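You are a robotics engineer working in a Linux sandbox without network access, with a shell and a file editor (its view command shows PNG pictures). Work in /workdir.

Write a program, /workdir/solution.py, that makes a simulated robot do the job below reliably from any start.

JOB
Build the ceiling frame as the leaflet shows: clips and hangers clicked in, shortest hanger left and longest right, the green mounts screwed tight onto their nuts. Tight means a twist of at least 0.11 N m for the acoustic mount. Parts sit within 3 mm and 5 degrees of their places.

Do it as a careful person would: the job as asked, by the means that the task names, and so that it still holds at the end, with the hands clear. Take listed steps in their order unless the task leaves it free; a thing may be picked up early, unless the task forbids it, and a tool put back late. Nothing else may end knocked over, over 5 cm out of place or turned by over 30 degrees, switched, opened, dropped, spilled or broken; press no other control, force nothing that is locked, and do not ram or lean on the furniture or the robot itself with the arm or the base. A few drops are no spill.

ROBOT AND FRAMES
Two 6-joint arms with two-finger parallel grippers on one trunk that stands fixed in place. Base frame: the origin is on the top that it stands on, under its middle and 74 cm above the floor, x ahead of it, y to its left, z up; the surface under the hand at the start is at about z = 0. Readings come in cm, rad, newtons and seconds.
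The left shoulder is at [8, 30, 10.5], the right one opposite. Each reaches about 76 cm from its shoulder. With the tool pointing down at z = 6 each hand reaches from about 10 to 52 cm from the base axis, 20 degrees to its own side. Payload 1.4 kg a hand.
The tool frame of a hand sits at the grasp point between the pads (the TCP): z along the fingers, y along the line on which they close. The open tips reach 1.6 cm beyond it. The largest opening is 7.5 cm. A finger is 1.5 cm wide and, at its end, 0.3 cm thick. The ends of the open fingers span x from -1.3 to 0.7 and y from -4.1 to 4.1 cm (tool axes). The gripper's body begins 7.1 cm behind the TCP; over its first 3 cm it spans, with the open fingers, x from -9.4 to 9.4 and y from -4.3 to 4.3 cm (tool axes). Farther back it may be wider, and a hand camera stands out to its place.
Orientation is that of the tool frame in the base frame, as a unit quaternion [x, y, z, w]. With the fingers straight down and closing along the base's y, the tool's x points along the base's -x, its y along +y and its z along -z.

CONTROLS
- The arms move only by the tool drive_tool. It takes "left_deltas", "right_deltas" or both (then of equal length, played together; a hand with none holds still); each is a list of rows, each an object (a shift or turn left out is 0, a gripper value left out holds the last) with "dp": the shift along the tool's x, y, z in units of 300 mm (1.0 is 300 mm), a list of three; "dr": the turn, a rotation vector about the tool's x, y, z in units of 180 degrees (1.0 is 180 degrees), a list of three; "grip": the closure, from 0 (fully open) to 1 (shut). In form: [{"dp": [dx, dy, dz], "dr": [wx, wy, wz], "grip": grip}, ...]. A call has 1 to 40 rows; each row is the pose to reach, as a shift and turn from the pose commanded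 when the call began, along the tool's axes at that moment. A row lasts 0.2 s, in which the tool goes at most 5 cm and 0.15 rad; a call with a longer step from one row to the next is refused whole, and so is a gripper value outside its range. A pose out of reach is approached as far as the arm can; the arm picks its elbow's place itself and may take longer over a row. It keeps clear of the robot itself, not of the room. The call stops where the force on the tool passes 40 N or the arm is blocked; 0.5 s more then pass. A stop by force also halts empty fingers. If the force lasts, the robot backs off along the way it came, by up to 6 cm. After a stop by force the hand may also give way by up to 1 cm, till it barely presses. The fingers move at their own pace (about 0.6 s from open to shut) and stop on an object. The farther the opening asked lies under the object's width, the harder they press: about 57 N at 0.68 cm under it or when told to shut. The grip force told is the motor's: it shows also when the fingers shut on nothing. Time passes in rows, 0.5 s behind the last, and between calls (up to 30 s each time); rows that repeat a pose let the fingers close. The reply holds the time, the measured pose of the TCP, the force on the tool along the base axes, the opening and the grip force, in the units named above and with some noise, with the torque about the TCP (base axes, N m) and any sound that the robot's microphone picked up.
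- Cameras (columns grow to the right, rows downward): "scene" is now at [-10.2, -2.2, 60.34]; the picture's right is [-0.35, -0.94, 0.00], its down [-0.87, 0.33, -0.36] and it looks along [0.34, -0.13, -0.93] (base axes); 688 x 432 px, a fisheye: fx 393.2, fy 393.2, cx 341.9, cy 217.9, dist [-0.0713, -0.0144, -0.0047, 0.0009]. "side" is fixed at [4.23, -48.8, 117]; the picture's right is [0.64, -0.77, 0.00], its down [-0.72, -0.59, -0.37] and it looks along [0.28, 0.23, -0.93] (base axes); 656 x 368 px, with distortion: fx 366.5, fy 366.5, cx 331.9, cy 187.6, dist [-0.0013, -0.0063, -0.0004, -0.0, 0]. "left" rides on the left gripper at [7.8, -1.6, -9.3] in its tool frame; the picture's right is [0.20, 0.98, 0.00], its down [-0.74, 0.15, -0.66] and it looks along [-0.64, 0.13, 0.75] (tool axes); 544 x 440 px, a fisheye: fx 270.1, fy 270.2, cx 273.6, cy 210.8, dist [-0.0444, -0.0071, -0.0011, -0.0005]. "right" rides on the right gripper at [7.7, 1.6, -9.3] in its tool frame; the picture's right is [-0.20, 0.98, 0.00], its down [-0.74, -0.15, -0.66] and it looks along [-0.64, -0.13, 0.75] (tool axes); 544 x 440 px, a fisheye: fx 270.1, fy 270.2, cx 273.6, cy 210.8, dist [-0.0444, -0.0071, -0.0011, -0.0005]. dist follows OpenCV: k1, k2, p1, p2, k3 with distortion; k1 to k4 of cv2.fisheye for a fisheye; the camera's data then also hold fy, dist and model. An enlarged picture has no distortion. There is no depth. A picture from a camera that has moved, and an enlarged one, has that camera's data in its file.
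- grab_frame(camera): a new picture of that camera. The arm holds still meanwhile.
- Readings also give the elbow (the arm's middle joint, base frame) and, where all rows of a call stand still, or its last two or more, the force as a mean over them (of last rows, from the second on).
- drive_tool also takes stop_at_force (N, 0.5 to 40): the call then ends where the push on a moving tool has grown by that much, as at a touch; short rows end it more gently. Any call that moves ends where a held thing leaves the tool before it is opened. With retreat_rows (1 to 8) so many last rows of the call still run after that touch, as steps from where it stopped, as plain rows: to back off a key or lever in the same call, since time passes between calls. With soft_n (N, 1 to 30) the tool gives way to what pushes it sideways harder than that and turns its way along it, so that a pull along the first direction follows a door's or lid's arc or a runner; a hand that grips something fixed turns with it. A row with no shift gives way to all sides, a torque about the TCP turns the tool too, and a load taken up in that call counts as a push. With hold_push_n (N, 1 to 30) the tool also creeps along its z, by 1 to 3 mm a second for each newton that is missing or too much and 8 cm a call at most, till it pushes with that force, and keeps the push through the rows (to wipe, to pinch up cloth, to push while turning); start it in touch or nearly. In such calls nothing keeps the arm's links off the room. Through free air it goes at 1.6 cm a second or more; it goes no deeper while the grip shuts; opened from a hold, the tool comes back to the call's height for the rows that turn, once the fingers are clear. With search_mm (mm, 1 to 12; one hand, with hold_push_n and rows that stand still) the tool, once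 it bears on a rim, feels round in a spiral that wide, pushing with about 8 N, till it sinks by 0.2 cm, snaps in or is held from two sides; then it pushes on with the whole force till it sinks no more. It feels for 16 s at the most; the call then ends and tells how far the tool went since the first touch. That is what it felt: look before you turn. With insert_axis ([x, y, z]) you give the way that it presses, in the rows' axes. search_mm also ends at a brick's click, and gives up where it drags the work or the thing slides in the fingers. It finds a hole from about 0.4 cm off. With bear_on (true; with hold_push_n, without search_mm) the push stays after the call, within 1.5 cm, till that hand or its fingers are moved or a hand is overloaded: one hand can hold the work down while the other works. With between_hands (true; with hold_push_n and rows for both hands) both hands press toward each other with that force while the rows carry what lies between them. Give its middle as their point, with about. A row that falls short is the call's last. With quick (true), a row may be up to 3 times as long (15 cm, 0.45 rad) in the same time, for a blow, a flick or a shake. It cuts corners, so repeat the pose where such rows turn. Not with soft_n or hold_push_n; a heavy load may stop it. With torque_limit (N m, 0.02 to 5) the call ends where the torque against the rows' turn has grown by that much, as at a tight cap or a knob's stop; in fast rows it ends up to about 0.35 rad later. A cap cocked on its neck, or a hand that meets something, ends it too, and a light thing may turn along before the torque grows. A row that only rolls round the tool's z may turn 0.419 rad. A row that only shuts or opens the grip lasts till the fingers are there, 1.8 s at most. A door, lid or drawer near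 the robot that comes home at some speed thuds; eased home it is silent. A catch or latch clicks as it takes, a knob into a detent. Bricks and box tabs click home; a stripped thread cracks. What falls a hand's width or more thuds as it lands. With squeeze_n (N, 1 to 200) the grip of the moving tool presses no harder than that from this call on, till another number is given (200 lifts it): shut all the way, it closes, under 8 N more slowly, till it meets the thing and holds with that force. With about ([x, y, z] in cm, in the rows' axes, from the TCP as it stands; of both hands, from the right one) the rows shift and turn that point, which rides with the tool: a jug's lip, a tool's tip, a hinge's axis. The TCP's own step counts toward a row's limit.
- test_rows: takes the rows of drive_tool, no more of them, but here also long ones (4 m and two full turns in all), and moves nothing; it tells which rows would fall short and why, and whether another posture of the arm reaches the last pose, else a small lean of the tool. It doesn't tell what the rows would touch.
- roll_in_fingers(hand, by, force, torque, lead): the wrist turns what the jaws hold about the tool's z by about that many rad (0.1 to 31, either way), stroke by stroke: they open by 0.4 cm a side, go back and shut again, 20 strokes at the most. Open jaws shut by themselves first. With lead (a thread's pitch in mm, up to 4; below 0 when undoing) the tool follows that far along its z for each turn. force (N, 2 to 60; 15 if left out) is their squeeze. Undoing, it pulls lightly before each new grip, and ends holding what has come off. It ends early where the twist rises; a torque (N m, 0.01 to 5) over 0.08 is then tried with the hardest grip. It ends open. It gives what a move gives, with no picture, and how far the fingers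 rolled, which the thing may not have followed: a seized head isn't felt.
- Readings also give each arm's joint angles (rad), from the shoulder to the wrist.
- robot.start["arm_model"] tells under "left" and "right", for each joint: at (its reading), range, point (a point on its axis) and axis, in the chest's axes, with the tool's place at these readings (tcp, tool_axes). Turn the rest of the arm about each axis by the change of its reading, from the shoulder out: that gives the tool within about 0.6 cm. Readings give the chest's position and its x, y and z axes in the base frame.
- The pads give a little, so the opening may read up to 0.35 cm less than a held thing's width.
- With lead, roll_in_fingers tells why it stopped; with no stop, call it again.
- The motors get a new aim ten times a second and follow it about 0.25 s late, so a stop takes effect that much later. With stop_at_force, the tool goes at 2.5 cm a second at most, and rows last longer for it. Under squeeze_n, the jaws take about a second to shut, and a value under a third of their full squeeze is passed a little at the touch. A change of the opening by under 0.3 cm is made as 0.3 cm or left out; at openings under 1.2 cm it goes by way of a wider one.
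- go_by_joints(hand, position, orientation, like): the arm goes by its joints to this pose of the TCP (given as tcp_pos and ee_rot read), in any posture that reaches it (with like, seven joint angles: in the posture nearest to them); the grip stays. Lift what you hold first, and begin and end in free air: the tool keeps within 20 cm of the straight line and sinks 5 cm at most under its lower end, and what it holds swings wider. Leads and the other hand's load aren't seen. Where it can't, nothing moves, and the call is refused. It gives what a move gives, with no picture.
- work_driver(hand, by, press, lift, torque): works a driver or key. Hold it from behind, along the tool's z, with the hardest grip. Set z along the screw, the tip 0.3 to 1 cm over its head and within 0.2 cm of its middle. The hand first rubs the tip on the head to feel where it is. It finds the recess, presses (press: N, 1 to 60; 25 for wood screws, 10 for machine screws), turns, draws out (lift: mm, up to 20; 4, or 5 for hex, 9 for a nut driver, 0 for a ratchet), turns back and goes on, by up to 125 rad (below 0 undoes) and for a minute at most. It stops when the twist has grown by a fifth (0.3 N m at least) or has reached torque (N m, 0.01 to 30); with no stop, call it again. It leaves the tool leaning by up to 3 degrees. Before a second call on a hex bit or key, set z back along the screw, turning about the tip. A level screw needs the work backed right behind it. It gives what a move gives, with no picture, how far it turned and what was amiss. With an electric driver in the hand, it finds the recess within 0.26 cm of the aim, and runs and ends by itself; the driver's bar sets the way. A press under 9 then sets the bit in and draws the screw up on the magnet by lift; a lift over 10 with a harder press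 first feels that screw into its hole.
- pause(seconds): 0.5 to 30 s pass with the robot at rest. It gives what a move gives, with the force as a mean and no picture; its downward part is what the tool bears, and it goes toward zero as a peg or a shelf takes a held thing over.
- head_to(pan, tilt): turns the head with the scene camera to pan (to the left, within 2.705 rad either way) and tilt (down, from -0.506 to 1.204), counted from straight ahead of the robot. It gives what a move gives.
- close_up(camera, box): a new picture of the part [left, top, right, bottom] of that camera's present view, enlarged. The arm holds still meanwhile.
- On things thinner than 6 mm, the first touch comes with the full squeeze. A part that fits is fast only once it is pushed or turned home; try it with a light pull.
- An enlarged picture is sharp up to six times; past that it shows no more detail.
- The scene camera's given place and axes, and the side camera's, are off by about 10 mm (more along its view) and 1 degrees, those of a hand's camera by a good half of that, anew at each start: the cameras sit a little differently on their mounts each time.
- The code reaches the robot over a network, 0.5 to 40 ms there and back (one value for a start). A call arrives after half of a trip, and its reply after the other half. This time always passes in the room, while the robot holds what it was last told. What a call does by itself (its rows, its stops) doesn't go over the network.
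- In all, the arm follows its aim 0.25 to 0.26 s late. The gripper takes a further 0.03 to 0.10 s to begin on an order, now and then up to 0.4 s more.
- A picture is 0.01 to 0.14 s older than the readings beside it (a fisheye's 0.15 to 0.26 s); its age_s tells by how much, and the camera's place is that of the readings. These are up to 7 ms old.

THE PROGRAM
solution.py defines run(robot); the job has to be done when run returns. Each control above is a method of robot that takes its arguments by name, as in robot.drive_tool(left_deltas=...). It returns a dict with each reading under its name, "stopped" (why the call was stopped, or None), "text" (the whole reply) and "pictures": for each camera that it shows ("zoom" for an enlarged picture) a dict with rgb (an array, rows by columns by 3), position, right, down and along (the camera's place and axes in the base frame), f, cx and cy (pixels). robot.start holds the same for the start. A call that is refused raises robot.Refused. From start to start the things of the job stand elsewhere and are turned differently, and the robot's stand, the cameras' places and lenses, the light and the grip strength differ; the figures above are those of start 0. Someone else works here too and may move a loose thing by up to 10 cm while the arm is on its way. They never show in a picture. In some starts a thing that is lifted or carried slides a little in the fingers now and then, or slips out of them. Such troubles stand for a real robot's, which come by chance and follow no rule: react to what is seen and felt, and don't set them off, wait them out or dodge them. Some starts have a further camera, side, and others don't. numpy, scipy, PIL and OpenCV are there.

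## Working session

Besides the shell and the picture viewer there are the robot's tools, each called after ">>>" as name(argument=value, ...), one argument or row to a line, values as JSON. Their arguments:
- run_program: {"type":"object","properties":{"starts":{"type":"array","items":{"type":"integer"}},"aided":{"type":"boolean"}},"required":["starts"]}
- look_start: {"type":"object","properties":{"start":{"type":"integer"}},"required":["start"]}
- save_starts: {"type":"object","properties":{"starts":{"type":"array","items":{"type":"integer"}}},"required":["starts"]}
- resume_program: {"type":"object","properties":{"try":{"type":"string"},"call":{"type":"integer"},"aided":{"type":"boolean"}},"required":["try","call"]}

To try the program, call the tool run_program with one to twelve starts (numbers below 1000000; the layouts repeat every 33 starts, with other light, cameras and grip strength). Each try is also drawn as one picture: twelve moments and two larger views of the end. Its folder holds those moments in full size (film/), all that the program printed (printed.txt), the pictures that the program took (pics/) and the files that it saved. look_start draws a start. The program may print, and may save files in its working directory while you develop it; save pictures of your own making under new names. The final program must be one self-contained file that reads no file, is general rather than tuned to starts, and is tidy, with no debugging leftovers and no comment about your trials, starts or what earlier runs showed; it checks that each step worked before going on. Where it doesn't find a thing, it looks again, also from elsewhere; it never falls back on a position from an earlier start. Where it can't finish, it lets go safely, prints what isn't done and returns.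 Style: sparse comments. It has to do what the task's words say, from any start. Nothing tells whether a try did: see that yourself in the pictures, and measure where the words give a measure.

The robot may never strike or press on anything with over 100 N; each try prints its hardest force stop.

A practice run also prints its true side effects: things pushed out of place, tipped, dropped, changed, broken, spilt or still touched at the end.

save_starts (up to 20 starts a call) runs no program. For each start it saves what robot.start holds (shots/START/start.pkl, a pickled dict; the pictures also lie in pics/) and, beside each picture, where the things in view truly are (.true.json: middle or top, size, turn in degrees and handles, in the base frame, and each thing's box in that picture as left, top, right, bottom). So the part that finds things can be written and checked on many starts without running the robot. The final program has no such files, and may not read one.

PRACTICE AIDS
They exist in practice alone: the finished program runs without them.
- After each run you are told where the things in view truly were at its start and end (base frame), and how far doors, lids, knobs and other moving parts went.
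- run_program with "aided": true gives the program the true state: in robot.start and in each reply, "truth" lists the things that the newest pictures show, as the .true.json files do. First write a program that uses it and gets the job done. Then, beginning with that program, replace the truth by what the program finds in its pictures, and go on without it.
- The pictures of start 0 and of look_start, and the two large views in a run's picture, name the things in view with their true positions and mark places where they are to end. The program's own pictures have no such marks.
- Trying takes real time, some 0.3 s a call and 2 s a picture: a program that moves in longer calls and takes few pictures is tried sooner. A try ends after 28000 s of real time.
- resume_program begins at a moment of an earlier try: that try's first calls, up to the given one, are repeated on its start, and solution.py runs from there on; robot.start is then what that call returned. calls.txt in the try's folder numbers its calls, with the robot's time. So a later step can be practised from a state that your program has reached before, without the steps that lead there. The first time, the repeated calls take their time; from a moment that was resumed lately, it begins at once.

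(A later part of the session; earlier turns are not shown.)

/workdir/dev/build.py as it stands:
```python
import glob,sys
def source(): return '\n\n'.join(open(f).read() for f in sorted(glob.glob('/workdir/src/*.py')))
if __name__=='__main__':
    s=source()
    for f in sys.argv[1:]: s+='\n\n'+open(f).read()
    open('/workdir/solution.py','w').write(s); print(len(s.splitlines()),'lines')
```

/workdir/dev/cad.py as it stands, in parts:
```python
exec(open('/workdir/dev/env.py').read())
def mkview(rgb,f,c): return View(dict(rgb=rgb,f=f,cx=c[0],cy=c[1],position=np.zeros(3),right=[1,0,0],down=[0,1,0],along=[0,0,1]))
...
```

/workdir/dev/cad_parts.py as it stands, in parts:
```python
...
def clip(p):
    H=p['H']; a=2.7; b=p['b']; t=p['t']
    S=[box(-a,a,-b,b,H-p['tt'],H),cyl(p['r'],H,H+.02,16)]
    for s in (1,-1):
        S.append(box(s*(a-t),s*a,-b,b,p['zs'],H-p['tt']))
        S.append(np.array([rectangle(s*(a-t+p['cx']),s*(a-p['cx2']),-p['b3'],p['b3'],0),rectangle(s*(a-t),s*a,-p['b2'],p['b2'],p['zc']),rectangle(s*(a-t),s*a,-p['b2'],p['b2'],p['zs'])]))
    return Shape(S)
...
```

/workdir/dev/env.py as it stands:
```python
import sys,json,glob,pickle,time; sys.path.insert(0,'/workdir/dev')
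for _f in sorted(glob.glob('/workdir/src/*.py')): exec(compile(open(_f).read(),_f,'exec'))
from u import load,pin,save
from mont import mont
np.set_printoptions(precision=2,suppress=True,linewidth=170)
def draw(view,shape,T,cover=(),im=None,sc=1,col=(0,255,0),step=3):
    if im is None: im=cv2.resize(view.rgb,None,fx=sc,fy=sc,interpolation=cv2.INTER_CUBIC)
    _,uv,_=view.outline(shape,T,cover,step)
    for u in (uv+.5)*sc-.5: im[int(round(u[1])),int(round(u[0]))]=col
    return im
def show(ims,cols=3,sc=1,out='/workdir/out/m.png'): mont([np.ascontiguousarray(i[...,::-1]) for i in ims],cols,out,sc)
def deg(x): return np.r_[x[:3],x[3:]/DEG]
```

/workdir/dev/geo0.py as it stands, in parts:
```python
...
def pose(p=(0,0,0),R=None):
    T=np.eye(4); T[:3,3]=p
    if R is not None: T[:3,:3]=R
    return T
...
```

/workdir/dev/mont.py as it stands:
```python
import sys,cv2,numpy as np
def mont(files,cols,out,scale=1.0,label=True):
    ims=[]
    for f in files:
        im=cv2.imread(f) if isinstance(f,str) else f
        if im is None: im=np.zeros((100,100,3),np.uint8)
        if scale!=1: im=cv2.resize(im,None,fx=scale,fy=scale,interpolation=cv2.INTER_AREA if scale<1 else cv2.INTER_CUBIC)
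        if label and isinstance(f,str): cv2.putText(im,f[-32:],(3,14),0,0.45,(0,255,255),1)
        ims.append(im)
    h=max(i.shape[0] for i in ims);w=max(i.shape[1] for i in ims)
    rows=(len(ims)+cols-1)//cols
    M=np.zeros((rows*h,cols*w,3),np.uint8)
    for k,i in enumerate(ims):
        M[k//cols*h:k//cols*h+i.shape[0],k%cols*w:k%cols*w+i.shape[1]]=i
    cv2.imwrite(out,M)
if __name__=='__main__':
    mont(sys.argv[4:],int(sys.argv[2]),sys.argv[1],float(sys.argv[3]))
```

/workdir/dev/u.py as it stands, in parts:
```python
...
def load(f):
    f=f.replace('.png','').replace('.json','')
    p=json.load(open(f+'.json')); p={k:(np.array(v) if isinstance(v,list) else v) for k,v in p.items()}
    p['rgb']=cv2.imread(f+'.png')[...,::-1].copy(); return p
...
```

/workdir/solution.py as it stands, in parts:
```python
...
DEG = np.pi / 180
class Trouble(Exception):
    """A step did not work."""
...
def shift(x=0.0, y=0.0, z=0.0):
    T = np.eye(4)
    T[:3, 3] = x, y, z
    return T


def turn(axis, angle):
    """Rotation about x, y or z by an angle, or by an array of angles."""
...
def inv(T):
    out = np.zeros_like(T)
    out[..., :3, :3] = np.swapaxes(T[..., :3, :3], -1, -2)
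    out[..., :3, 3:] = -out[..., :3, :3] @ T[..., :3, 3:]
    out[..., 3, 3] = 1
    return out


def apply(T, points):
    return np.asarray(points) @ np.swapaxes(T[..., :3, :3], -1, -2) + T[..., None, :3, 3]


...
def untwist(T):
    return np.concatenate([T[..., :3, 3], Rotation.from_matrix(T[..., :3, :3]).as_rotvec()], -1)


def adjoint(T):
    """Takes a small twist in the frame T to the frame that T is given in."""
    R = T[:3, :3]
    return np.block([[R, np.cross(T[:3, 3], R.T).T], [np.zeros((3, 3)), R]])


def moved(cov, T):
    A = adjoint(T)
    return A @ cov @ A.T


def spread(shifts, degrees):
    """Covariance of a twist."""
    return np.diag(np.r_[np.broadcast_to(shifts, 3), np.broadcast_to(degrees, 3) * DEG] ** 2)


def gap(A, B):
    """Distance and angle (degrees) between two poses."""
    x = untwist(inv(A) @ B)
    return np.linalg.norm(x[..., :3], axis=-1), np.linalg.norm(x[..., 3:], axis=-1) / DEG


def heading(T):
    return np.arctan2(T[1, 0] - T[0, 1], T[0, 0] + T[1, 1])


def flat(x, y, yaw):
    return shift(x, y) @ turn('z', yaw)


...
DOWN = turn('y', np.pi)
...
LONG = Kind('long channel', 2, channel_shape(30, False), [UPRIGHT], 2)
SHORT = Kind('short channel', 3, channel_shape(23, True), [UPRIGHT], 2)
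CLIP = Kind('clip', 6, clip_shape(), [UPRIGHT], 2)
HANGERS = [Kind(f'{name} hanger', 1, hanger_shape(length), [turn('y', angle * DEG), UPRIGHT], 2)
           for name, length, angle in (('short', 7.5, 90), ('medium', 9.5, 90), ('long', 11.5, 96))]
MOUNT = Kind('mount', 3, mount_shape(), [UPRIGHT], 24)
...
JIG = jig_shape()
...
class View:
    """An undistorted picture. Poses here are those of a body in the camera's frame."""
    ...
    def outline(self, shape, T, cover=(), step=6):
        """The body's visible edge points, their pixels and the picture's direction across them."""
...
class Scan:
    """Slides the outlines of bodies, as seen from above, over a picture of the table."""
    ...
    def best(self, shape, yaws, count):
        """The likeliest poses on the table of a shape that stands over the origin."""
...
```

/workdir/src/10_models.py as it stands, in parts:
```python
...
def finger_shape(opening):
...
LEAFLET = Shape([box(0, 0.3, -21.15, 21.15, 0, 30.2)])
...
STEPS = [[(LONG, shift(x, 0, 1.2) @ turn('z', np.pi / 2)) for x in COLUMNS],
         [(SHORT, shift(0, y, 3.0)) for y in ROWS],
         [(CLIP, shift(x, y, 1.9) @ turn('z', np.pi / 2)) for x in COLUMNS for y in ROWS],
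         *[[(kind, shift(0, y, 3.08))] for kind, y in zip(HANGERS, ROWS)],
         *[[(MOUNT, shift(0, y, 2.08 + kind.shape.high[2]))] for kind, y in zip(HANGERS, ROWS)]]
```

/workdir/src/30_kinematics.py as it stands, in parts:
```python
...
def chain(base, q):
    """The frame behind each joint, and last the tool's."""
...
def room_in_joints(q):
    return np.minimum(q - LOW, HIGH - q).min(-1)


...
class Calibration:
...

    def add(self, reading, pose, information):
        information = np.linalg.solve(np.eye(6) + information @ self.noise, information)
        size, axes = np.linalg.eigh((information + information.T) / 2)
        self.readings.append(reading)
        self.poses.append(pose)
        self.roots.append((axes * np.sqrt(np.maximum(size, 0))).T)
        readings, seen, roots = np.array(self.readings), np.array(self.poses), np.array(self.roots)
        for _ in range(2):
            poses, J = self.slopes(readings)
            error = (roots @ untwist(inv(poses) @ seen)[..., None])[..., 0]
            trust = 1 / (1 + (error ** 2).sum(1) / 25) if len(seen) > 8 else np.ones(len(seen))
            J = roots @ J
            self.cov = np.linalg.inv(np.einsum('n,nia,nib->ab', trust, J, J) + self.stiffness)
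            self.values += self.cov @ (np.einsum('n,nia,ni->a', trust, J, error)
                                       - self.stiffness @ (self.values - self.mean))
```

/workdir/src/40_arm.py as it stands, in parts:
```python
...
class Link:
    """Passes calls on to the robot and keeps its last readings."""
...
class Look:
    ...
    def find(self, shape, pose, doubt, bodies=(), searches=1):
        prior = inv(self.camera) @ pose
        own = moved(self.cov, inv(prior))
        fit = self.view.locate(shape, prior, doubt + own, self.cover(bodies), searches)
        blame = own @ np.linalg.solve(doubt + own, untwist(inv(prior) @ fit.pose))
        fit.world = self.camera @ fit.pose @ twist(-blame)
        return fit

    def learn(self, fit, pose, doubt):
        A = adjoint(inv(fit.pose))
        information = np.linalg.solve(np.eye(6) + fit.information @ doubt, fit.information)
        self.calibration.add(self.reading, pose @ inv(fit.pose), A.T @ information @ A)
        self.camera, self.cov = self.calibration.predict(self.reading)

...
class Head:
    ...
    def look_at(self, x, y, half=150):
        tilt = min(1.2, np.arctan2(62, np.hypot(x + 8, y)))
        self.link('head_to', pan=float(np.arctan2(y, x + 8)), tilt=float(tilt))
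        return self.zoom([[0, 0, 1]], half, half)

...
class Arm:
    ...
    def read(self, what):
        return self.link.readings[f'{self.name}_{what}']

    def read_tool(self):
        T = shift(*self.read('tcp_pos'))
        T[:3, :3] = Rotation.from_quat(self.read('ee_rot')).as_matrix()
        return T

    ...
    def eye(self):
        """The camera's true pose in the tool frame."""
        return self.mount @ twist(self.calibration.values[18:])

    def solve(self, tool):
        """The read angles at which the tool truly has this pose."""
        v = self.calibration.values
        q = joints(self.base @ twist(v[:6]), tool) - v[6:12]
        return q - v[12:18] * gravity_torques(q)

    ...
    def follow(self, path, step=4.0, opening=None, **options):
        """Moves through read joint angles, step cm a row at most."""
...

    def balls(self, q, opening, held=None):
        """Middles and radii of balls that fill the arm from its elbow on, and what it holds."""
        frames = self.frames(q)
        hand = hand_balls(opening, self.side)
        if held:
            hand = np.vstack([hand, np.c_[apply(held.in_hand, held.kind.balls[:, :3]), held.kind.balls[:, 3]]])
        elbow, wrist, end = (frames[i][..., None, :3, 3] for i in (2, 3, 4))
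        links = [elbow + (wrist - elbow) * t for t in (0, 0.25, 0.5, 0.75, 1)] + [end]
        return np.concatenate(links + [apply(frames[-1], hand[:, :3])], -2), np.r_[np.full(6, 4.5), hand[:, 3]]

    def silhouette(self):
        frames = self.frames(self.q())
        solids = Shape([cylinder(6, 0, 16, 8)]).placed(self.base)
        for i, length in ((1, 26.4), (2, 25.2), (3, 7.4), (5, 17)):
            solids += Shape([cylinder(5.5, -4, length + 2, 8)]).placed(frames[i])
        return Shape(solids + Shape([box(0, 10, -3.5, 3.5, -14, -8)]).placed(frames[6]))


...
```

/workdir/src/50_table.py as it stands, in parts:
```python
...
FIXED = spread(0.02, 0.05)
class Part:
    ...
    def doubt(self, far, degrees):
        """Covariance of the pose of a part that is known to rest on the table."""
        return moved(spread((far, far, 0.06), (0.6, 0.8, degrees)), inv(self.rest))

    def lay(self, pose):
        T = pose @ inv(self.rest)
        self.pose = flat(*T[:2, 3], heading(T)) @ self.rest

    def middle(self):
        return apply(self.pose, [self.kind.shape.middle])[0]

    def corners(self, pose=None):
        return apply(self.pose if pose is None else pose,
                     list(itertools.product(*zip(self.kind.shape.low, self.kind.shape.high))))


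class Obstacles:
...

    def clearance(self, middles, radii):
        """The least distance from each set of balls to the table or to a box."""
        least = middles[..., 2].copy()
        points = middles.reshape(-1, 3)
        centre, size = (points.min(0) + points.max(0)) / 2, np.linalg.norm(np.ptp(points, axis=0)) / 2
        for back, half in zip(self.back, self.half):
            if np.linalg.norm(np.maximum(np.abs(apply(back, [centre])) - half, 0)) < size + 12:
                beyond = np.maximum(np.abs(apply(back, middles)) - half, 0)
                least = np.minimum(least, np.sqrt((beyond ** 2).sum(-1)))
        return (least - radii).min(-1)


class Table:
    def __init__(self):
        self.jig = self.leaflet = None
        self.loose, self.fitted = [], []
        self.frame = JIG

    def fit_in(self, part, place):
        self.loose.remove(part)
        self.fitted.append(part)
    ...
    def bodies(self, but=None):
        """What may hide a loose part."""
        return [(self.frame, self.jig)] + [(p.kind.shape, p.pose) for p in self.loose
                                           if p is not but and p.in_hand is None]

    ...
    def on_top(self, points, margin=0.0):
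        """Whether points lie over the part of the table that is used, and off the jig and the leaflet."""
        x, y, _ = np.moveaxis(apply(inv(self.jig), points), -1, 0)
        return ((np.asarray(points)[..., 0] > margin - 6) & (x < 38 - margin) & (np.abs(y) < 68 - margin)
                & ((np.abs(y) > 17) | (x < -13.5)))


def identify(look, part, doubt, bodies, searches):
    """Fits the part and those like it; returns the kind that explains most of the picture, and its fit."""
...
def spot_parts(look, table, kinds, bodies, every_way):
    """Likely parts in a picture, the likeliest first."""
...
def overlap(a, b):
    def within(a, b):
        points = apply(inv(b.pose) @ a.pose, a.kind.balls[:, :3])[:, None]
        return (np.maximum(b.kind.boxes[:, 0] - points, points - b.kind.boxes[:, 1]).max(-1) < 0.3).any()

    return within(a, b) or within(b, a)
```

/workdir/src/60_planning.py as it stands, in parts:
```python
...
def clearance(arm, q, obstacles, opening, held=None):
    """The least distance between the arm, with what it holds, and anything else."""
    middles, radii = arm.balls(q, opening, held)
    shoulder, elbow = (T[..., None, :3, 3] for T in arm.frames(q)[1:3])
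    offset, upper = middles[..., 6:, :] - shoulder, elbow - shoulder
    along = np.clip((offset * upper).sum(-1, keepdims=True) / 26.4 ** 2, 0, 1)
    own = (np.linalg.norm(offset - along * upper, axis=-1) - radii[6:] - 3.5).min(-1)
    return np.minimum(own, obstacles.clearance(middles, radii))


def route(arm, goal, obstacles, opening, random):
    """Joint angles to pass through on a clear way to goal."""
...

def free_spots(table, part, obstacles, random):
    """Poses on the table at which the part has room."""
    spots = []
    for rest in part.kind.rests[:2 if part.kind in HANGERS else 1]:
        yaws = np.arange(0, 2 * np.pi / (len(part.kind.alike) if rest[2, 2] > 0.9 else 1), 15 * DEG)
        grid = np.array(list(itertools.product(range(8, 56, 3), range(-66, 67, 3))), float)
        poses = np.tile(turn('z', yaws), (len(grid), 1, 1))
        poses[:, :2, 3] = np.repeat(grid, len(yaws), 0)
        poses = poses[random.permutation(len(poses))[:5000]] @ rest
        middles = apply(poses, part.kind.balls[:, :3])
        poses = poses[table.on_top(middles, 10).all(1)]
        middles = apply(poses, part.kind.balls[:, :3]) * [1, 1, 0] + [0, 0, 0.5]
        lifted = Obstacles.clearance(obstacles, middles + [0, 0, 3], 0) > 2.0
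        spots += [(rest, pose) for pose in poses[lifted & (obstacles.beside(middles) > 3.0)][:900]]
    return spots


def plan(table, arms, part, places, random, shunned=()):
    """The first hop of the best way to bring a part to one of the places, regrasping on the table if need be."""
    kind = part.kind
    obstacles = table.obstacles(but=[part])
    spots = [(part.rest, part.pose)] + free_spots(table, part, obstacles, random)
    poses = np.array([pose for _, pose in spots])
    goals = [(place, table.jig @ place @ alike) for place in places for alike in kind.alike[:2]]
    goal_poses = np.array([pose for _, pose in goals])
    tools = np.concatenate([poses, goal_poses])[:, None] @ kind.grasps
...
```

```bash
cd /workdir; python3 - <<'E'
s=open('src/50_table.py').read()
a=s.index('    def clearance(self, middles, radii):'); b=s.index('class Table:')
s=s[:a]+'''    def distance(self, points):
        """From each point to the nearest box, up to 12 cm."""
        least = np.full(points.shape[:-1], 12.0)
        cloud = points.reshape(-1, 3)
        centre, size = (cloud.min(0) + cloud.max(0)) / 2, np.linalg.norm(np.ptp(cloud, axis=0)) / 2
        for back, half in zip(self.back, self.half):
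            if np.linalg.norm(np.maximum(np.abs(apply(back, [centre])) - half, 0)) < size + 12:
                beyond = np.maximum(np.abs(apply(back, points)) - half, 0)
                least = np.minimum(least, np.sqrt((beyond ** 2).sum(-1)))
        return least


'''+s[b:]
open('src/50_table.py','w').write(s)
s=open('src/60_planning.py').read()
s=s.replace("    return np.minimum(own, obstacles.clearance(middles, radii))","    return np.minimum(own, (np.minimum(middles[..., 2], obstacles.distance(middles)) - radii).min(-1))")
a=s.index('def free_spots'); b=s.index('def plan(')
s=s[:a]+'''def free_spots(table, part, obstacles, random):
    """Rests and poses on the table in which the part has room."""
    spots = []
    for rest in part.kind.rests[:2 if part.kind in HANGERS else 1]:
        poses = turn('z', random.integers(24, size=4000) * 15 * DEG)
        poses[:, :2, 3] = random.uniform((8, -60), (54, 60), (4000, 2))
        feet = apply(poses @ rest, part.kind.balls[:, :3]) * [1, 1, 0]
        free = table.on_top(feet, 10).all(1) & (obstacles.distance(feet).min(1) > 4.0)
        spots += [(rest, pose @ rest) for pose in poses[free][:300 if part.kind is MOUNT else 1000]]
    return spots


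'''+s[b:]
open('src/60_planning.py','w').write(s)
E
cat > src/70_job.py <<'E'
# ---------------------------------------------------------------- finding things and getting about

class Worker:
    def __init__(self, robot):
        self.link = Link(robot)
        self.head = Head(self.link)
        self.arms = [Arm(self.link, name) for name in ('left', 'right')]
        self.table = Table()
        self.random = np.random.default_rng(0)

    def other(self, arm):
        return self.arms[self.arms[0] is arm]

    def travel(self, arm, goal, opening=None):
        obstacles = self.table.obstacles(arm=self.other(arm))
        widest = max(arm.read('grip_width'), opening or 0)
        for _ in range(3):
            reply = arm.follow(route(arm, goal, obstacles, widest, self.random), opening=opening)
            if reply['stopped']:
                raise Trouble(f'the {arm.name} arm was stopped: {reply["stopped"]}')
            if gap(arm.read_tool(), chain(arm.base, goal)[-1])[0] < 2.0:
                return
        raise Trouble(f'the {arm.name} arm falls short')

    def tucked(self, arm):
        """Folded up over the table, in line with the head's sight where parts may lie beyond."""
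        outward = self.table.jig is not None and arm.side * self.table.jig[1, 3] > -12
        return np.array([(1.0 if outward else 0.3) * arm.side, -0.3, 1.8, 1.3, 0, 0])

    def park(self, arm):
        if np.abs(arm.q() - self.tucked(arm)).max() > 0.1:
            self.travel(arm, self.tucked(arm))

    def arm_bodies(self):
        return [(arm.silhouette(), np.eye(4)) for arm in self.arms]

    def find_jig(self):
        table = self.table
        for arm in self.arms:
            arm.follow([arm.q(), self.tucked(arm)])
        for y in (0, 25, -25, 45, -45):
            look = self.head.look_at(36, y, 200)
            for spot in Scan(look.view, look.camera, (10, 65, y - 55, y + 55)).best(JIG, np.arange(-30, 31, 2) * DEG, 2):
                fit = look.find(JIG, spot, spread((1.5, 1.5, 0.02), (0.05, 0.05, 2)), self.arm_bodies(), 3)
                if fit.score > 0.45 and fit.count > 400:
                    table.jig = flat(*fit.world[:2, 3], heading(fit.world))
                    look.learn(fit, table.jig, FIXED)
                    look = self.head.look_at(table.jig[0, 3] + 25, table.jig[1, 3], 200)
                    self.learn_from_jig(look, self.arm_bodies())
                    behind = table.jig @ shift(17.2) @ turn('y', 32 * DEG)
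                    table.leaflet = look.find(LEAFLET, behind, spread((0.5, 2, 0.5), 1.5), self.arm_bodies(), 4).world
                    return
        raise Trouble('the jig is not to be seen')

    def learn_from_jig(self, look, bodies=(), searches=1):
        fit = look.find(self.table.frame, self.table.jig, FIXED, bodies, searches)
        good = fit.score > 0.36 and fit.count > 150 and fit.surprise < 8
        if good:
            look.learn(fit, self.table.jig, FIXED)
        return fit if good else None

    def calibrate(self, arm):
        """Finds the hand camera's place from the fingers, and the arm's errors from views of the jig."""
        if arm.ready:
            return
        n = 600
        near = np.clip(apply(inv(self.table.jig), [arm.base[:3, 3]])[0], (0, -7, 2), (0, 7, 2))
        aims = apply(self.table.jig, near + self.random.uniform(-4, 4, (n, 3)) * [1, 1, 0])
        bearing = np.arctan2(*(aims - arm.base[:3, 3])[:, 1::-1].T)
        tools = (turn('z', bearing + self.random.uniform(-80, 80, n) * DEG)
                 @ turn('y', self.random.uniform(-30, 10, n) * DEG) @ DOWN)
        cameras = tools @ arm.mount
        tools[:, :3, 3] = aims - cameras[:, :3, 2] * self.random.uniform(24, 40, (n, 1)) - cameras[:, :3, 3]
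        q = arm.solve(tools)
        q = q[(room_in_joints(q) > 0.12) & (q[:, 2] > 0.4) & (tools[:, 2, 3] > 10)]
        q = q[clearance(arm, q, self.table.obstacles(arm=self.other(arm)), 6) > 5]
        apart = np.abs(q - np.median(q, 0)).sum(1)
        apart, views, eyes = apart.max() - apart + 9, 0, []
        for _ in range(10):
            goal = q[apart.argmax()]
            apart = np.minimum(apart, np.abs(q - goal).sum(1))
            self.travel(arm, goal, 6.0)
            if eyes is not None:
                eyes = None if arm.find_fingers(eyes) else eyes
            look = arm.look(apply(self.table.jig, JIG.starts))
            views += self.learn_from_jig(look, searches=4 if views < 3 else 2) is not None
            if views >= 5 and eyes is None:
                arm.ready = True
                return
        raise Trouble(f'the {arm.name} hand camera does not find its bearings')

    def missing(self):
        """The kinds of which fewer parts are known than the frame needs."""
        needed = [kind for step in STEPS for kind, _ in step]
        known = [part.kind for part in self.table.loose + self.table.fitted]
        return [kind for kind in dict.fromkeys(needed)
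                if sum(k in kind.family for k in known) < sum(k in kind.family for k in needed)]

    def search(self, look, closer, every_way):
        """Adds the missing parts that a picture shows and a closer one confirms."""
        table, arms = self.table, self.arm_bodies() if closer == self.head.zoom else []
        for part in spot_parts(look, table, self.missing(), arms + [(table.frame, table.jig)], every_way):
            if part.kind in self.missing() and not any(overlap(part, known) for known in table.loose):
                ends = part.corners()
                near = closer(apply(inv(look.camera), part.middle() + (ends - part.middle()) * 1.5))
                part.kind, fit, part.rest = identify(near, part, part.doubt(0.3, 2.5), arms + table.bodies(), 1)
                part.lay(fit.world)
                if fit.score > 0.38 and fit.count > 60 and not any(overlap(part, known) for known in table.loose):
                    table.loose.append(part)
        return not self.missing()

    def survey(self, near=None):
        """Looks over the table, from the place near outward, till no part is missing."""
        x, y = self.table.jig[:2, 3]
        tiles = [(x - 8, y)] + [(u, y + v) for v in (22, 48, -22, -48) for u in (18, 50)]
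        if near is not None:
            tiles = [near[:2]] + sorted(tiles, key=lambda tile: np.linalg.norm(tile - near[:2]))

        def look_over(tiles, every_way):
            for tile in tiles:
                look = self.head.look_at(*tile)
                if len(self.head.calibration.poses) < 6:
                    self.learn_from_jig(look, self.arm_bodies())
                if self.search(look, self.head.zoom, every_way):
                    return True

        for every_way in (near is not None, True):
            for arm in self.arms:
                self.park(arm)
            if look_over(tiles, every_way):
                return
            for arm in sorted(self.arms, key=lambda arm: -arm.side * (y if near is None else near[1])):
                self.travel(arm, np.array([-1.2 * arm.side, 0.6, 0.9, 1.4, 0, 0]))
                found = look_over([(14, 44 * arm.side), (32, 64 * arm.side)], every_way)
                self.park(arm)
                if found:
                    return
E
python3 - <<'E'
s=open('/workdir/src/40_arm.py').read()
s=s.replace('''    def balls(self''','''    def find_fingers(self, earlier):
        """Measures the camera's place on the hand; it counts once two pictures agree."""
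        view = self.link.picture(self.name, apply(inv(self.mount), [(0, 4, 2), (0, -4, 2), (0, 0, -2)]), 110)
        prior = spread((0.45, 0.45, 0.9), 0.5)
        fit = view.locate(finger_shape(self.read('grip_width')), inv(self.mount), moved(prior, self.mount), (), 4)
        if fit.score > 0.3:
            for other in earlier:
                if gap(fit.pose, other)[0] < 0.08:
                    A = adjoint(inv(fit.pose))
                    mean = (untwist(inv(fit.pose @ self.mount)) + untwist(inv(other @ self.mount))) / 2
                    self.calibration.fix(slice(18, 24), mean, np.linalg.inv(prior) + A.T @ fit.information @ A)
                    return True
            earlier.append(fit.pose)
        return False

    def balls(self''')
open('/workdir/src/40_arm.py','w').write(s)
s=open('/workdir/src/30_kinematics.py').read()
s=s.replace('''    def add(self, reading, pose, information):''','''    def fix(self, which, mean, information):
        self.mean[which] = self.values[which] = mean
        self.stiffness[which, which] = information
        self.update()

    def add(self, reading, pose, information):''')
s=s.replace('''        readings, seen, roots = np.array''','''        self.update()

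    def update(self):
        self.cov = np.linalg.inv(self.stiffness)
        readings, seen, roots = np.array''').replace("for _ in range(2):\n            poses, J","for _ in range(2 if self.poses else 0):\n            poses, J")
open('/workdir/src/30_kinematics.py','w').write(s)
E
cat > dev/debug.py <<'E'
# ---- development hooks (never part of the final program)
import pickle, sys, time, traceback
np.set_printoptions(precision=2, suppress=True, linewidth=200)
LOG = open('log.txt', 'w'); FITS = []; STATE = {'n': 0, 'clock': 0, 'truth': None}
def log(*a):
    print('%4d %6.1f' % (STATE['n'], STATE['clock']), *a, file=LOG); LOG.flush()
def deg(x): return np.r_[x[:3], x[3:] / DEG]
def name_of(shape):
    for k in [LONG, SHORT, CLIP, MOUNT] + HANGERS:
        if k.shape is shape: return k.name
    return 'leaflet' if shape is LEAFLET else 'frame' if len(shape.solids) > 30 else 'other%d' % len(shape.solids)
_call = Link.__call__
def call(self, name, **k):
    STATE['n'] += 1
    r = _call(self, name, **k); STATE['clock'] = r.get('clock', STATE['clock'])
    if 'truth' in r: STATE['truth'] = r['truth']
    if name not in ('close_up', 'head_to'):
        h = k.get('hand') or ('left' if 'left_deltas' in k else 'right'); opts = {a: b for a, b in k.items() if 'deltas' not in a}
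        extra = [l for l in r['text'].split('\n') if l.strip() and not l.startswith(('clock', 'left_', 'right_', 'chest', 'head', 'truth'))]
        log(' .', name[:5], h[0], len(k.get(h + '_deltas', ())), opts or '', np.array(r[h + '_tcp_pos']), 'F', np.array(r[h + '_wrist_force']), 'M', np.array(r[h + '_wrist_torque']), 'w', r[h + '_grip_width'], r[h + '_finger_force'], r['stopped'] or '', ' | '.join(extra)[:400])
    return r
Link.__call__ = call
_picture = Link.picture
def picture(self, camera, *a, **k):
    v = _picture(self, camera, *a, **k); v.n = STATE['n']; v.cam = camera; return v
Link.picture = picture
_locate = View.locate
def locate(self, shape, prior, cov, cover=(), searches=2):
    f = _locate(self, shape, prior, cov, cover, searches); who = sys._getframe(2).f_code.co_name
    if who != 'spot_parts':
        log(' fit', self.cam, 'pic', self.n, name_of(shape), 's %.2f n %d sur %.1f' % (f.score, f.count, f.surprise), deg(untwist(inv(prior) @ f.pose)))
        FITS.append((self.n, name_of(shape), f.score, self.outline(shape, f.pose, cover, 3)[1].astype('f2'), prior, cov, f.pose, f.information))
    return f
View.locate = locate
def traced(cls, *names):
    for n in names:
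        def wrap(fn, n=n):
            def g(self, *a, **k):
                log('>', n, *[getattr(x, 'name', None) or getattr(getattr(x, 'kind', None), 'name', '') for x in a])
                try: return fn(self, *a, **k)
                except Trouble as e: log('! trouble in', n, e); raise
            return g
        if hasattr(cls, n): setattr(cls, n, wrap(getattr(cls, n)))
traced(Worker, 'find_jig', 'survey', 'calibrate', 'park')
def dump(w=None):
    pickle.dump(FITS, open('fits.pkl', 'wb'))
E
cat > exp/t1.py <<'E'
def run(robot):
    w=Worker(robot); t=time.process_time()
    try:
        w.find_jig(); log('jig',w.table.jig[:2,3],'leaflet',deg(untwist(inv(w.table.jig)@w.table.leaflet)))
        w.survey()
        for p in w.table.loose: log('PART',p.kind.name,p.middle(),round(heading(p.pose@inv(p.rest))/DEG))
        print(len(w.table.loose),'parts; missing',[k.name for k in w.missing()],time.process_time()-t)
        for a in w.arms:
            w.calibrate(a); v=a.calibration.values; log('CAL',v[:3],v[3:18]/DEG,deg(v[18:])); w.park(a)
        pickle.dump(dict(jig=w.table.jig,leaflet=w.table.leaflet,parts=[(p.kind.name,p.pose) for p in w.table.loose],cal=[{k:v for k,v in a.calibration.__dict__.items() if k!='model'} for a in w.arms],mount=[a.mount for a in w.arms]),open('world.pkl','wb'))
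    except Exception: traceback.print_exc(file=sys.stdout)
    dump()
E
python3 dev/build.py dev/debug.py exp/t1.py; python3 -c "
import os; os.chdir('/tmp'); exec(open('/workdir/solution.py').read()); print([(k.name,len(k.grasps),len(k.balls)) for k in [LONG,CLIP,MOUNT]+HANGERS])"
```

```text
1291 lines
[('long channel', 18, 39), ('clip', 54, 12), ('mount', 168, 8), ('short hanger', 64, 11), ('medium hanger', 64, 12), ('long hanger', 64, 12)]
```

>>> run_program(
  starts=[0,31],
)

```text
start 0: the program ran to its end; ended at 96 s after 80 calls; force stops 0; side effects: none; picture: runs/011_start0/film.png
truly, at the start (base frame, cm): long channel middle [33.3, -37.6, 0.9], turned 177.0 degrees; long channel middle [24.8, -46.5, 0.9], turned -3.0 degrees; short channel middle [30.0, 5.6, 0.9], turned -5.0 degrees; short channel middle [33.1, 14.6, 0.9], turned -3.0 degrees; short channel middle [25.9, 25.4, 0.9], turned -2.0 degrees; saddle clip middle [15.7, -60.3, 1.6], turned -174.0 degrees; saddle clip middle [24.7, -71.5, 1.6], turned -103.0 degrees; saddle clip middle [30.1, -55.8, 1.6], turned -113.0 degrees; saddle clip middle [32.9, -70.3, 1.6], turned 54.0 degrees; saddle clip middle [51.2, -61.1, 1.6], turned 5.0 degrees; saddle clip middle [55.6, -70.0, 1.6], turned -142.0 degrees; short hanger middle [33.0, 35.4, 1.3], turned 150.0 degrees; medium hanger middle [51.3, 27.1, 1.3], turned 9.0 degrees; long hanger middle [20.1, 35.8, 1.0], turned 151.0 degrees; acoustic mount middle [55.7, 8.6, 1.5], turned -62.0 degrees; acoustic mount middle [48.6, 10.0, 1.5], turned -17.0 degrees
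truly, at the end (base frame, cm): long channel middle [33.3, -37.6, 0.9], turned 177.0 degrees; long channel middle [24.8, -46.5, 0.9], turned -3.0 degrees; short channel middle [30.0, 5.6, 0.9], turned -5.0 degrees; short channel middle [33.1, 14.6, 0.9], turned -3.0 degrees; short channel middle [25.9, 25.4, 0.9], turned -2.0 degrees; saddle clip middle [15.7, -60.3, 1.6], turned -174.0 degrees; saddle clip middle [24.7, -71.5, 1.6], turned -103.0 degrees; saddle clip middle [30.1, -55.8, 1.6], turned -113.0 degrees; saddle clip middle [32.9, -70.3, 1.6], turned 54.0 degrees; saddle clip middle [51.2, -61.1, 1.6], turned 5.0 degrees; saddle clip middle [55.6, -70.0, 1.6], turned -142.0 degrees; short hanger middle [33.0, 35.4, 1.3], turned 150.0 degrees; medium hanger middle [51.3, 27.1, 1.3], turned 9.0 degrees; long hanger middle [20.1, 35.8, 1.0], turned 151.0 degrees; acoustic mount middle [55.7, 8.6, 1.5], turned -62.0 degrees; acoustic mount middle [48.6, 10.0, 1.5], turned -17.0 degrees
17 parts; missing [] 21.55608143

start 31: the program ran to its end; ended at 172 s after 146 calls; force stops 0; side effects: none; picture: runs/011_start31/film.png
truly, at the start (base frame, cm): long channel middle [23.6, 0.1, 0.9], turned -176.0 degrees; long channel middle [38.2, -9.0, 0.9], turned 0.0 degrees; short channel middle [29.3, 45.8, 0.9], turned 0.0 degrees; short channel middle [26.6, 53.4, 0.9], turned -179.0 degrees; short channel middle [27.6, 70.2, 0.9], turned 89.0 degrees; saddle clip middle [14.5, -15.2, 1.6], turned -76.0 degrees; saddle clip middle [19.5, -23.7, 1.6], turned -105.0 degrees; saddle clip middle [41.2, -21.2, 1.6], turned -114.0 degrees; saddle clip middle [29.4, -28.1, 1.6], turned 27.0 degrees; saddle clip middle [58.5, -18.6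, 1.6], turned 132.0 degrees; saddle clip middle [54.3, -27.4, 1.6], turned 16.0 degrees; short hanger middle [35.3, 76.5, 1.3], turned 59.0 degrees; medium hanger middle [42.7, 69.7, 1.3], turned -70.0 degrees; long hanger middle [14.3, 73.9, 1.0], turned -122.0 degrees; acoustic mount middle [49.9, 54.4, 1.5], turned 142.0 degrees; acoustic mount middle [46.8, 46.4, 1.5], turned -167.0 degrees
truly, at the end (base frame, cm): long channel middle [23.6, 0.1, 0.9], turned -176.0 degrees; long channel middle [38.2, -9.0, 0.9], turned 0.0 degrees; short channel middle [29.3, 45.8, 0.9], turned 0.0 degrees; short channel middle [26.6, 53.4, 0.9], turned -179.0 degrees; short channel middle [27.6, 70.2, 0.9], turned 89.0 degrees; saddle clip middle [14.5, -15.2, 1.6], turned -76.0 degrees; saddle clip middle [19.5, -23.7, 1.6], turned -105.0 degrees; saddle clip middle [41.2, -21.2, 1.6], turned -114.0 degrees; saddle clip middle [29.4, -28.1, 1.6], turned 27.0 degrees; saddle clip middle [58.5, -18.6, 1.6], turned 132.0 degrees; saddle clip middle [54.3, -27.4, 1.6], turned 16.0 degrees; short hanger middle [35.3, 76.5, 1.3], turned 59.0 degrees; medium hanger middle [42.7, 69.7, 1.3], turned -70.0 degrees; long hanger middle [14.3, 73.9, 1.0], turned -122.0 degrees; acoustic mount middle [49.9, 54.4, 1.5], turned 142.0 degrees; acoustic mount middle [46.8, 46.4, 1.5], turned -167.0 degrees
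16 parts; missing ['short hanger', 'medium hanger', 'long hanger'] 50.058958326
```

```bash
cd /workdir; cat > dev/fits.py <<'E'
exec(open('/workdir/dev/env.py').read())
d=sys.argv[1]; F=pickle.load(open(d+'/fits.pkl','rb')); sc=float(sys.argv[2]); ims=[]
for a in sys.argv[3:]:
    n=int(a.split(':')[0]); im=cv2.imread(d+'/pics/%03d_zoom.png'%n)[...,::-1].copy(); im=np.clip((im/255.)**.75*255,0,255).astype('u1'); best={}
    for f in F:
        if f[0]==n and (':' not in a or a.split(':')[1] in f[1]) and f[2]>=best.get(f[1],(0,0,-1))[2]: best[f[1]]=f
    im=cv2.resize(im,None,fx=sc,fy=sc,interpolation=cv2.INTER_AREA if sc<1 else cv2.INTER_CUBIC)
    for i,f in enumerate(best.values()):
        col=[(0,255,0),(255,0,255),(0,255,255),(255,0,0)][i%4]; u=((f[3].astype(float)+.5)*sc).astype(int); im[u[:,1].clip(0,len(im)-1),u[:,0].clip(0,len(im)-1)]=col
        cv2.putText(im,'%s %.2f'%(f[1],f[2]),(3,30+14*i),0,.45,col,1)
    cv2.putText(im,str(n),(3,14),0,.45,(255,255,0),1); ims.append(im)
show(ims,min(len(ims),max(1,1650//ims[0].shape[1])))
E
grep -v ' \. ' runs/011_start0/log.txt | cut -c1-170 | head -90; grep ' \. ' runs/011_start0/log.txt | sed -n '1,2p;6,7p'
```

```text
   0    0.0 > find_jig
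   4    4.3  fit scene pic 4 frame s 0.59 n 786 sur 1.2 [ 0.9  -0.5  -1.56 -0.17  0.04  0.46]
   6    6.1  fit scene pic 6 frame s 0.57 n 797 sur 3.7 [ 0.04 -0.54  0.22 -0.16 -0.02 -0.19]
   6    6.1  fit scene pic 6 leaflet s 0.76 n 135 sur 1.4 [ 0.01 -1.3   0.39  0.32 -1.26 -0.38]
   6    6.1 jig [ 37.27 -15.99] leaflet [17.4  -1.3   0.3   0.2  30.76 -0.46]
   6    6.1 > survey
   6    6.1 > park left
   6    6.1 > park right
   9    9.7  fit scene pic 9 frame s 0.61 n 1110 sur 2.8 [-0.02 -0.25 -0.24 -0.08  0.12 -0.13]
  10    9.7  fit scene pic 10 clip s 0.52 n 189 sur 2.0 [ 0.1  -0.25 -0.13  0.86 -0.13 -0.82]
  11    9.7  fit scene pic 11 long channel s 0.64 n 803 sur 1.5 [ 0.02 -0.07  0.15 -0.06 -0.26 -0.26]
  11    9.7  fit scene pic 11 long channel s 0.63 n 731 sur 1.4 [ 0.04 -0.08  0.14 -0.05  0.04 -0.13]
  11    9.7  fit scene pic 11 long channel s 0.69 n 836 sur 1.3 [ 0.12 -0.05  0.13 -0.05 -0.17 -0.21]
  11    9.7  fit scene pic 11 short channel s 0.63 n 727 sur 1.4 [ 0.08 -0.07  0.14 -0.06  0.26 -0.02]
  12    9.7  fit scene pic 12 long channel s 0.59 n 675 sur 0.7 [-0.   -0.02 -0.07 -0.2   0.    0.01]
  12    9.7  fit scene pic 12 long channel s 0.60 n 702 sur 0.8 [-0.12 -0.02 -0.06 -0.2  -0.06  0.03]
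  12    9.7  fit scene pic 12 long channel s 0.62 n 644 sur 0.8 [-0.14 -0.02 -0.06 -0.18  0.19 -0.02]
  12    9.7  fit scene pic 12 short channel s 0.77 n 579 sur 0.9 [-0.12 -0.03 -0.07 -0.2  -0.03  0.02]
  13    9.7  fit scene pic 13 clip s 0.51 n 225 sur 2.9 [ 0.33 -0.3  -0.21  1.02  0.18 -0.26]
  15   14.7  fit scene pic 15 frame s 0.62 n 655 sur 2.9 [-0.31  0.22 -0.19  0.05  0.09 -0.02]
  16   14.7  fit scene pic 16 mount s 0.61 n 136 sur 0.8 [-0.02 -0.06 -0.01 -0.1  -0.57  0.53]
  17   14.7  fit scene pic 17 long channel s 0.48 n 800 sur 1.2 [ 0.01  0.08  0.03  0.68  0.13 -0.17]
  17   14.7  fit scene pic 17 long channel s 0.48 n 839 sur 1.1 [ 0.03  0.07  0.02  0.67  0.17 -0.18]
  17   14.7  fit scene pic 17 long channel s 0.55 n 697 sur 1.0 [-0.08  0.08  0.02  0.55  0.22 -0.19]
  17   14.7  fit scene pic 17 short channel s 0.64 n 686 sur 0.8 [-0.06  0.06 -0.02  0.43 -0.1  -0.11]
  18   14.7  fit scene pic 18 short hanger s 0.56 n 290 sur 2.3 [ 0.29 -0.17 -0.13 -0.39 -0.79  0.05]
  18   14.7  fit scene pic 18 medium hanger s 0.48 n 311 sur 1.7 [ 0.22 -0.11 -0.11 -0.32 -0.75  0.07]
  18   14.7  fit scene pic 18 long hanger s 0.36 n 319 sur 3.3 [ 0.25  0.18  0.01  3.61 -2.09  0.31]
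  19   14.7  fit scene pic 19 long channel s 0.48 n 820 sur 0.9 [ 0.13  0.07 -0.01  0.38  0.36 -0.27]
  19   14.7  fit scene pic 19 long channel s 0.52 n 800 sur 1.0 [ 0.05  0.06 -0.01  0.42  0.48 -0.32]
  19   14.7  fit scene pic 19 long channel s 0.49 n 816 sur 0.8 [-0.11  0.07 -0.01  0.33  0.35 -0.27]
  19   14.7  fit scene pic 19 short channel s 0.62 n 715 sur 0.8 [-0.09  0.04 -0.07  0.28 -0.04 -0.1 ]
  20   14.7  fit scene pic 20 short hanger s 0.42 n 303 sur 3.2 [ 0.07 -0.07 -0.13  0.5   1.95 -0.1 ]
  20   14.7  fit scene pic 20 medium hanger s 0.44 n 299 sur 3.2 [ 0.05 -0.06 -0.12  0.46  1.99 -0.09]
  20   14.7  fit scene pic 20 long hanger s 0.48 n 292 sur 2.2 [ 0.15  0.13 -0.14  3.23  0.19  0.03]
  21   14.7  fit scene pic 21 long channel s 0.16 n 620 sur 3.7 [-0.05 -0.71  0.14 -1.43 -0.54  0.69]
  21   14.7  fit scene pic 21 long channel s 0.14 n 603 sur 2.1 [-0.05 -0.21  0.1  -0.52  0.77  2.19]
  21   14.7  fit scene pic 21 long channel s 0.26 n 663 sur 3.8 [-0.16 -1.12  0.09 -0.18  0.18  2.35]
  21   14.7  fit scene pic 21 short channel s 0.17 n 377 sur 2.4 [ 0.03 -0.33  0.12 -0.61  0.73  2.28]
  23   19.7  fit scene pic 23 frame s 0.60 n 785 sur 1.3 [-0.07 -0.04  0.03 -0.02 -0.05 -0.06]
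  24   19.7  fit scene pic 24 mount s 0.67 n 126 sur 1.3 [-0.17  0.01 -0.05 -0.03 -0.81  0.14]
  25   19.7  fit scene pic 25 mount s 0.68 n 128 sur 1.2 [-0.17 -0.07 -0.05  0.17 -0.71 -0.27]
  27   23.4  fit scene pic 27 frame s 0.00 n 0 sur 0.0 [0. 0. 0. 0. 0. 0.]
  29   25.9  fit scene pic 29 frame s 0.64 n 218 sur 1.2 [-0.13 -0.07 -0.06 -0.02  0.05 -0.04]
  30   25.9  fit scene pic 30 short hanger s 0.45 n 251 sur 2.2 [-0.03  0.14  0.2   2.53  1.15  0.26]
  30   25.9  fit scene pic 30 medium hanger s 0.47 n 262 sur 2.0 [-0.04  0.14  0.2   2.27  1.06  0.3 ]
  30   25.9  fit scene pic 30 long hanger s 0.36 n 269 sur 1.0 [ 0.06  0.02 -0.02  0.83 -0.55 -0.33]
  33   29.6  fit scene pic 33 clip s 0.17 n 230 sur 1.0 [-0.05  0.03  0.01 -0.45  0.29 -1.16]
  38   34.4  fit scene pic 38 long channel s 0.27 n 606 sur 2.6 [ 0.1  -0.15 -0.01 -1.23  0.01  0.11]
  38   34.4  fit scene pic 38 short channel s 0.25 n 515 sur 2.0 [ 0.19 -0.14 -0.05 -0.87 -0.33  0.02]
  38   34.4  fit scene pic 38 short channel s 0.27 n 552 sur 1.7 [ 0.08 -0.13  0.01 -0.78  0.27  0.05]
  38   34.4  fit scene pic 38 short channel s 0.24 n 495 sur 2.9 [ 0.02 -0.16 -0.02 -1.46 -0.27  0.19]
  39   34.4  fit scene pic 39 long channel s 0.25 n 609 sur 2.3 [ 0.07 -0.16 -0.02 -1.05 -0.18  0.06]
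  39   34.4  fit scene pic 39 short channel s 0.23 n 527 sur 2.1 [ 0.15 -0.17 -0.01 -0.84  0.38  0.18]
  39   34.4  fit scene pic 39 short channel s 0.25 n 557 sur 1.5 [ 0.31 -0.15 -0.06 -0.42 -0.2   0.16]
  39   34.4  fit scene pic 39 short channel s 0.23 n 507 sur 3.3 [-0.19 -0.18  0.06 -1.59  0.15  0.12]
  40   34.4  fit scene pic 40 long channel s 0.22 n 609 sur 0.6 [-0.05 -0.11  0.01 -0.2  -0.15 -0.22]
  40   34.4  fit scene pic 40 short channel s 0.21 n 530 sur 2.5 [ 0.03 -0.18 -0.   -1.13  0.01 -0.03]
  40   34.4  fit scene pic 40 short channel s 0.24 n 558 sur 1.5 [-0.07 -0.18  0.02 -0.49  0.03  0.2 ]
  40   34.4  fit scene pic 40 short channel s 0.23 n 505 sur 3.5 [ 0.16 -0.21 -0.   -1.59  0.78  0.02]
  41   34.4  fit scene pic 41 long channel s 0.31 n 755 sur 2.0 [ 0.52 -0.14 -0.11  0.33 -0.84  0.37]
  41   34.4  fit scene pic 41 long channel s 0.33 n 794 sur 0.9 [-0.12 -0.1   0.03  0.45 -0.02  0.27]
  41   34.4  fit scene pic 41 long channel s 0.27 n 721 sur 0.5 [ 0.   -0.15  0.02  0.15  0.15  0.25]
  41   34.4  fit scene pic 41 short channel s 0.29 n 655 sur 0.6 [ 0.12 -0.13 -0.01  0.22 -0.02  0.24]
  44   38.3  fit scene pic 44 clip s 0.27 n 185 sur 1.7 [-0.25 -0.2   0.11 -0.    0.49  2.42]
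  45   38.3  fit scene pic 45 clip s 0.36 n 223 sur 3.4 [ 0.86  0.22 -0.04 -0.21  1.46 -1.82]
  49   45.8  fit scene pic 49 clip s 0.53 n 251 sur 2.9 [-0.07 -0.24 -0.24  1.32  0.13  0.4 ]
  50   45.8  fit scene pic 50 clip s 0.56 n 226 sur 2.9 [-0.06 -0.38 -0.22  1.19  0.43 -0.84]
  51   45.8  fit scene pic 51 clip s 0.52 n 238 sur 3.2 [-0.21 -0.33 -0.22  1.55 -0.16 -0.33]
  52   45.8  fit scene pic 52 long channel s 0.45 n 787 sur 2.4 [ 0.28  0.66  0.1   0.14 -0.18 -0.17]
  52   45.8  fit scene pic 52 long channel s 0.50 n 767 sur 3.7 [-0.95  0.56  0.25 -0.05 -0.27 -0.22]
  52   45.8  fit scene pic 52 long channel s 0.39 n 817 sur 2.4 [ 0.3   0.68  0.07  0.18 -0.63 -0.42]
  52   45.8  fit scene pic 52 short channel s 0.43 n 710 sur 2.2 [ 0.05  0.66  0.11  0.22 -0.44 -0.33]
  53   45.8  fit scene pic 53 clip s 0.45 n 262 sur 2.9 [ 0.25 -0.31 -0.27  0.91  0.1   0.63]
  53   45.8 > park right
  54   52.9 PART clip [ 57.42 -69.16   1.54] 39
  54   52.9 PART long channel [ 34.65 -36.59   0.9 ] 177
  54   52.9 PART short channel [31.18  6.48  0.9 ] 175
  54   52.9 PART clip [ 53.   -60.38   1.54] 5
  54   52.9 PART mount [49.46 11.13  1.51] 19
  54   52.9 PART short channel [34.04 15.63  0.9 ] 178
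  54   52.9 PART short hanger [34.13 36.41  1.3 ] 151
  54   52.9 PART short channel [26.88 26.34  0.9 ] 178
  54   52.9 PART long hanger [21.01 36.66  1.07] 152
  54   52.9 PART mount [56.57  9.74  1.51] 6
  54   52.9 PART mount [52.76 19.98  1.51] -8
  54   52.9 PART medium hanger [51.87 28.21  1.3 ] 9
  54   52.9 PART clip [ 31.91 -55.35   1.54] 68
  54   52.9 PART clip [ 34.78 -69.92   1.54] 54
  54   52.9 PART clip [ 26.56 -71.21   1.54] 77
   1    1.6  . drive l 5  [28.32 36.74 13.39] F [ 0.5 -1.2  1.5] M [-0.02  0.03  0.03] w 7.5 0.0  left joints allow a turn about the tool's z of: [2.269, -2.269]
   2    3.1  . drive r 5  [ 28.34 -36.77  13.43] F [ 0.8 -0.9  1.6] M [0.04 0.06 0.04] w 7.5 0.1  right joints allow a turn about the tool's z of: [2.269, -2.269]
  55   56.2  . drive l 14  [30.77  4.23 14.37] F [-0.6  0.8 -0.1] M [ 0.01 -0.01 -0.02] w 6.01 0.1  left joints allow a turn about the tool's z of: [1.745, -2.443]
  58   59.8  . drive l 11  [23.85 -8.59 11.08] F [ 1.5 -2.3  0.3] M [ 0.03  0.   -0.03] w 6.01 0.0  left joints allow a turn about the tool's z of: [3.316, -0.873]
```

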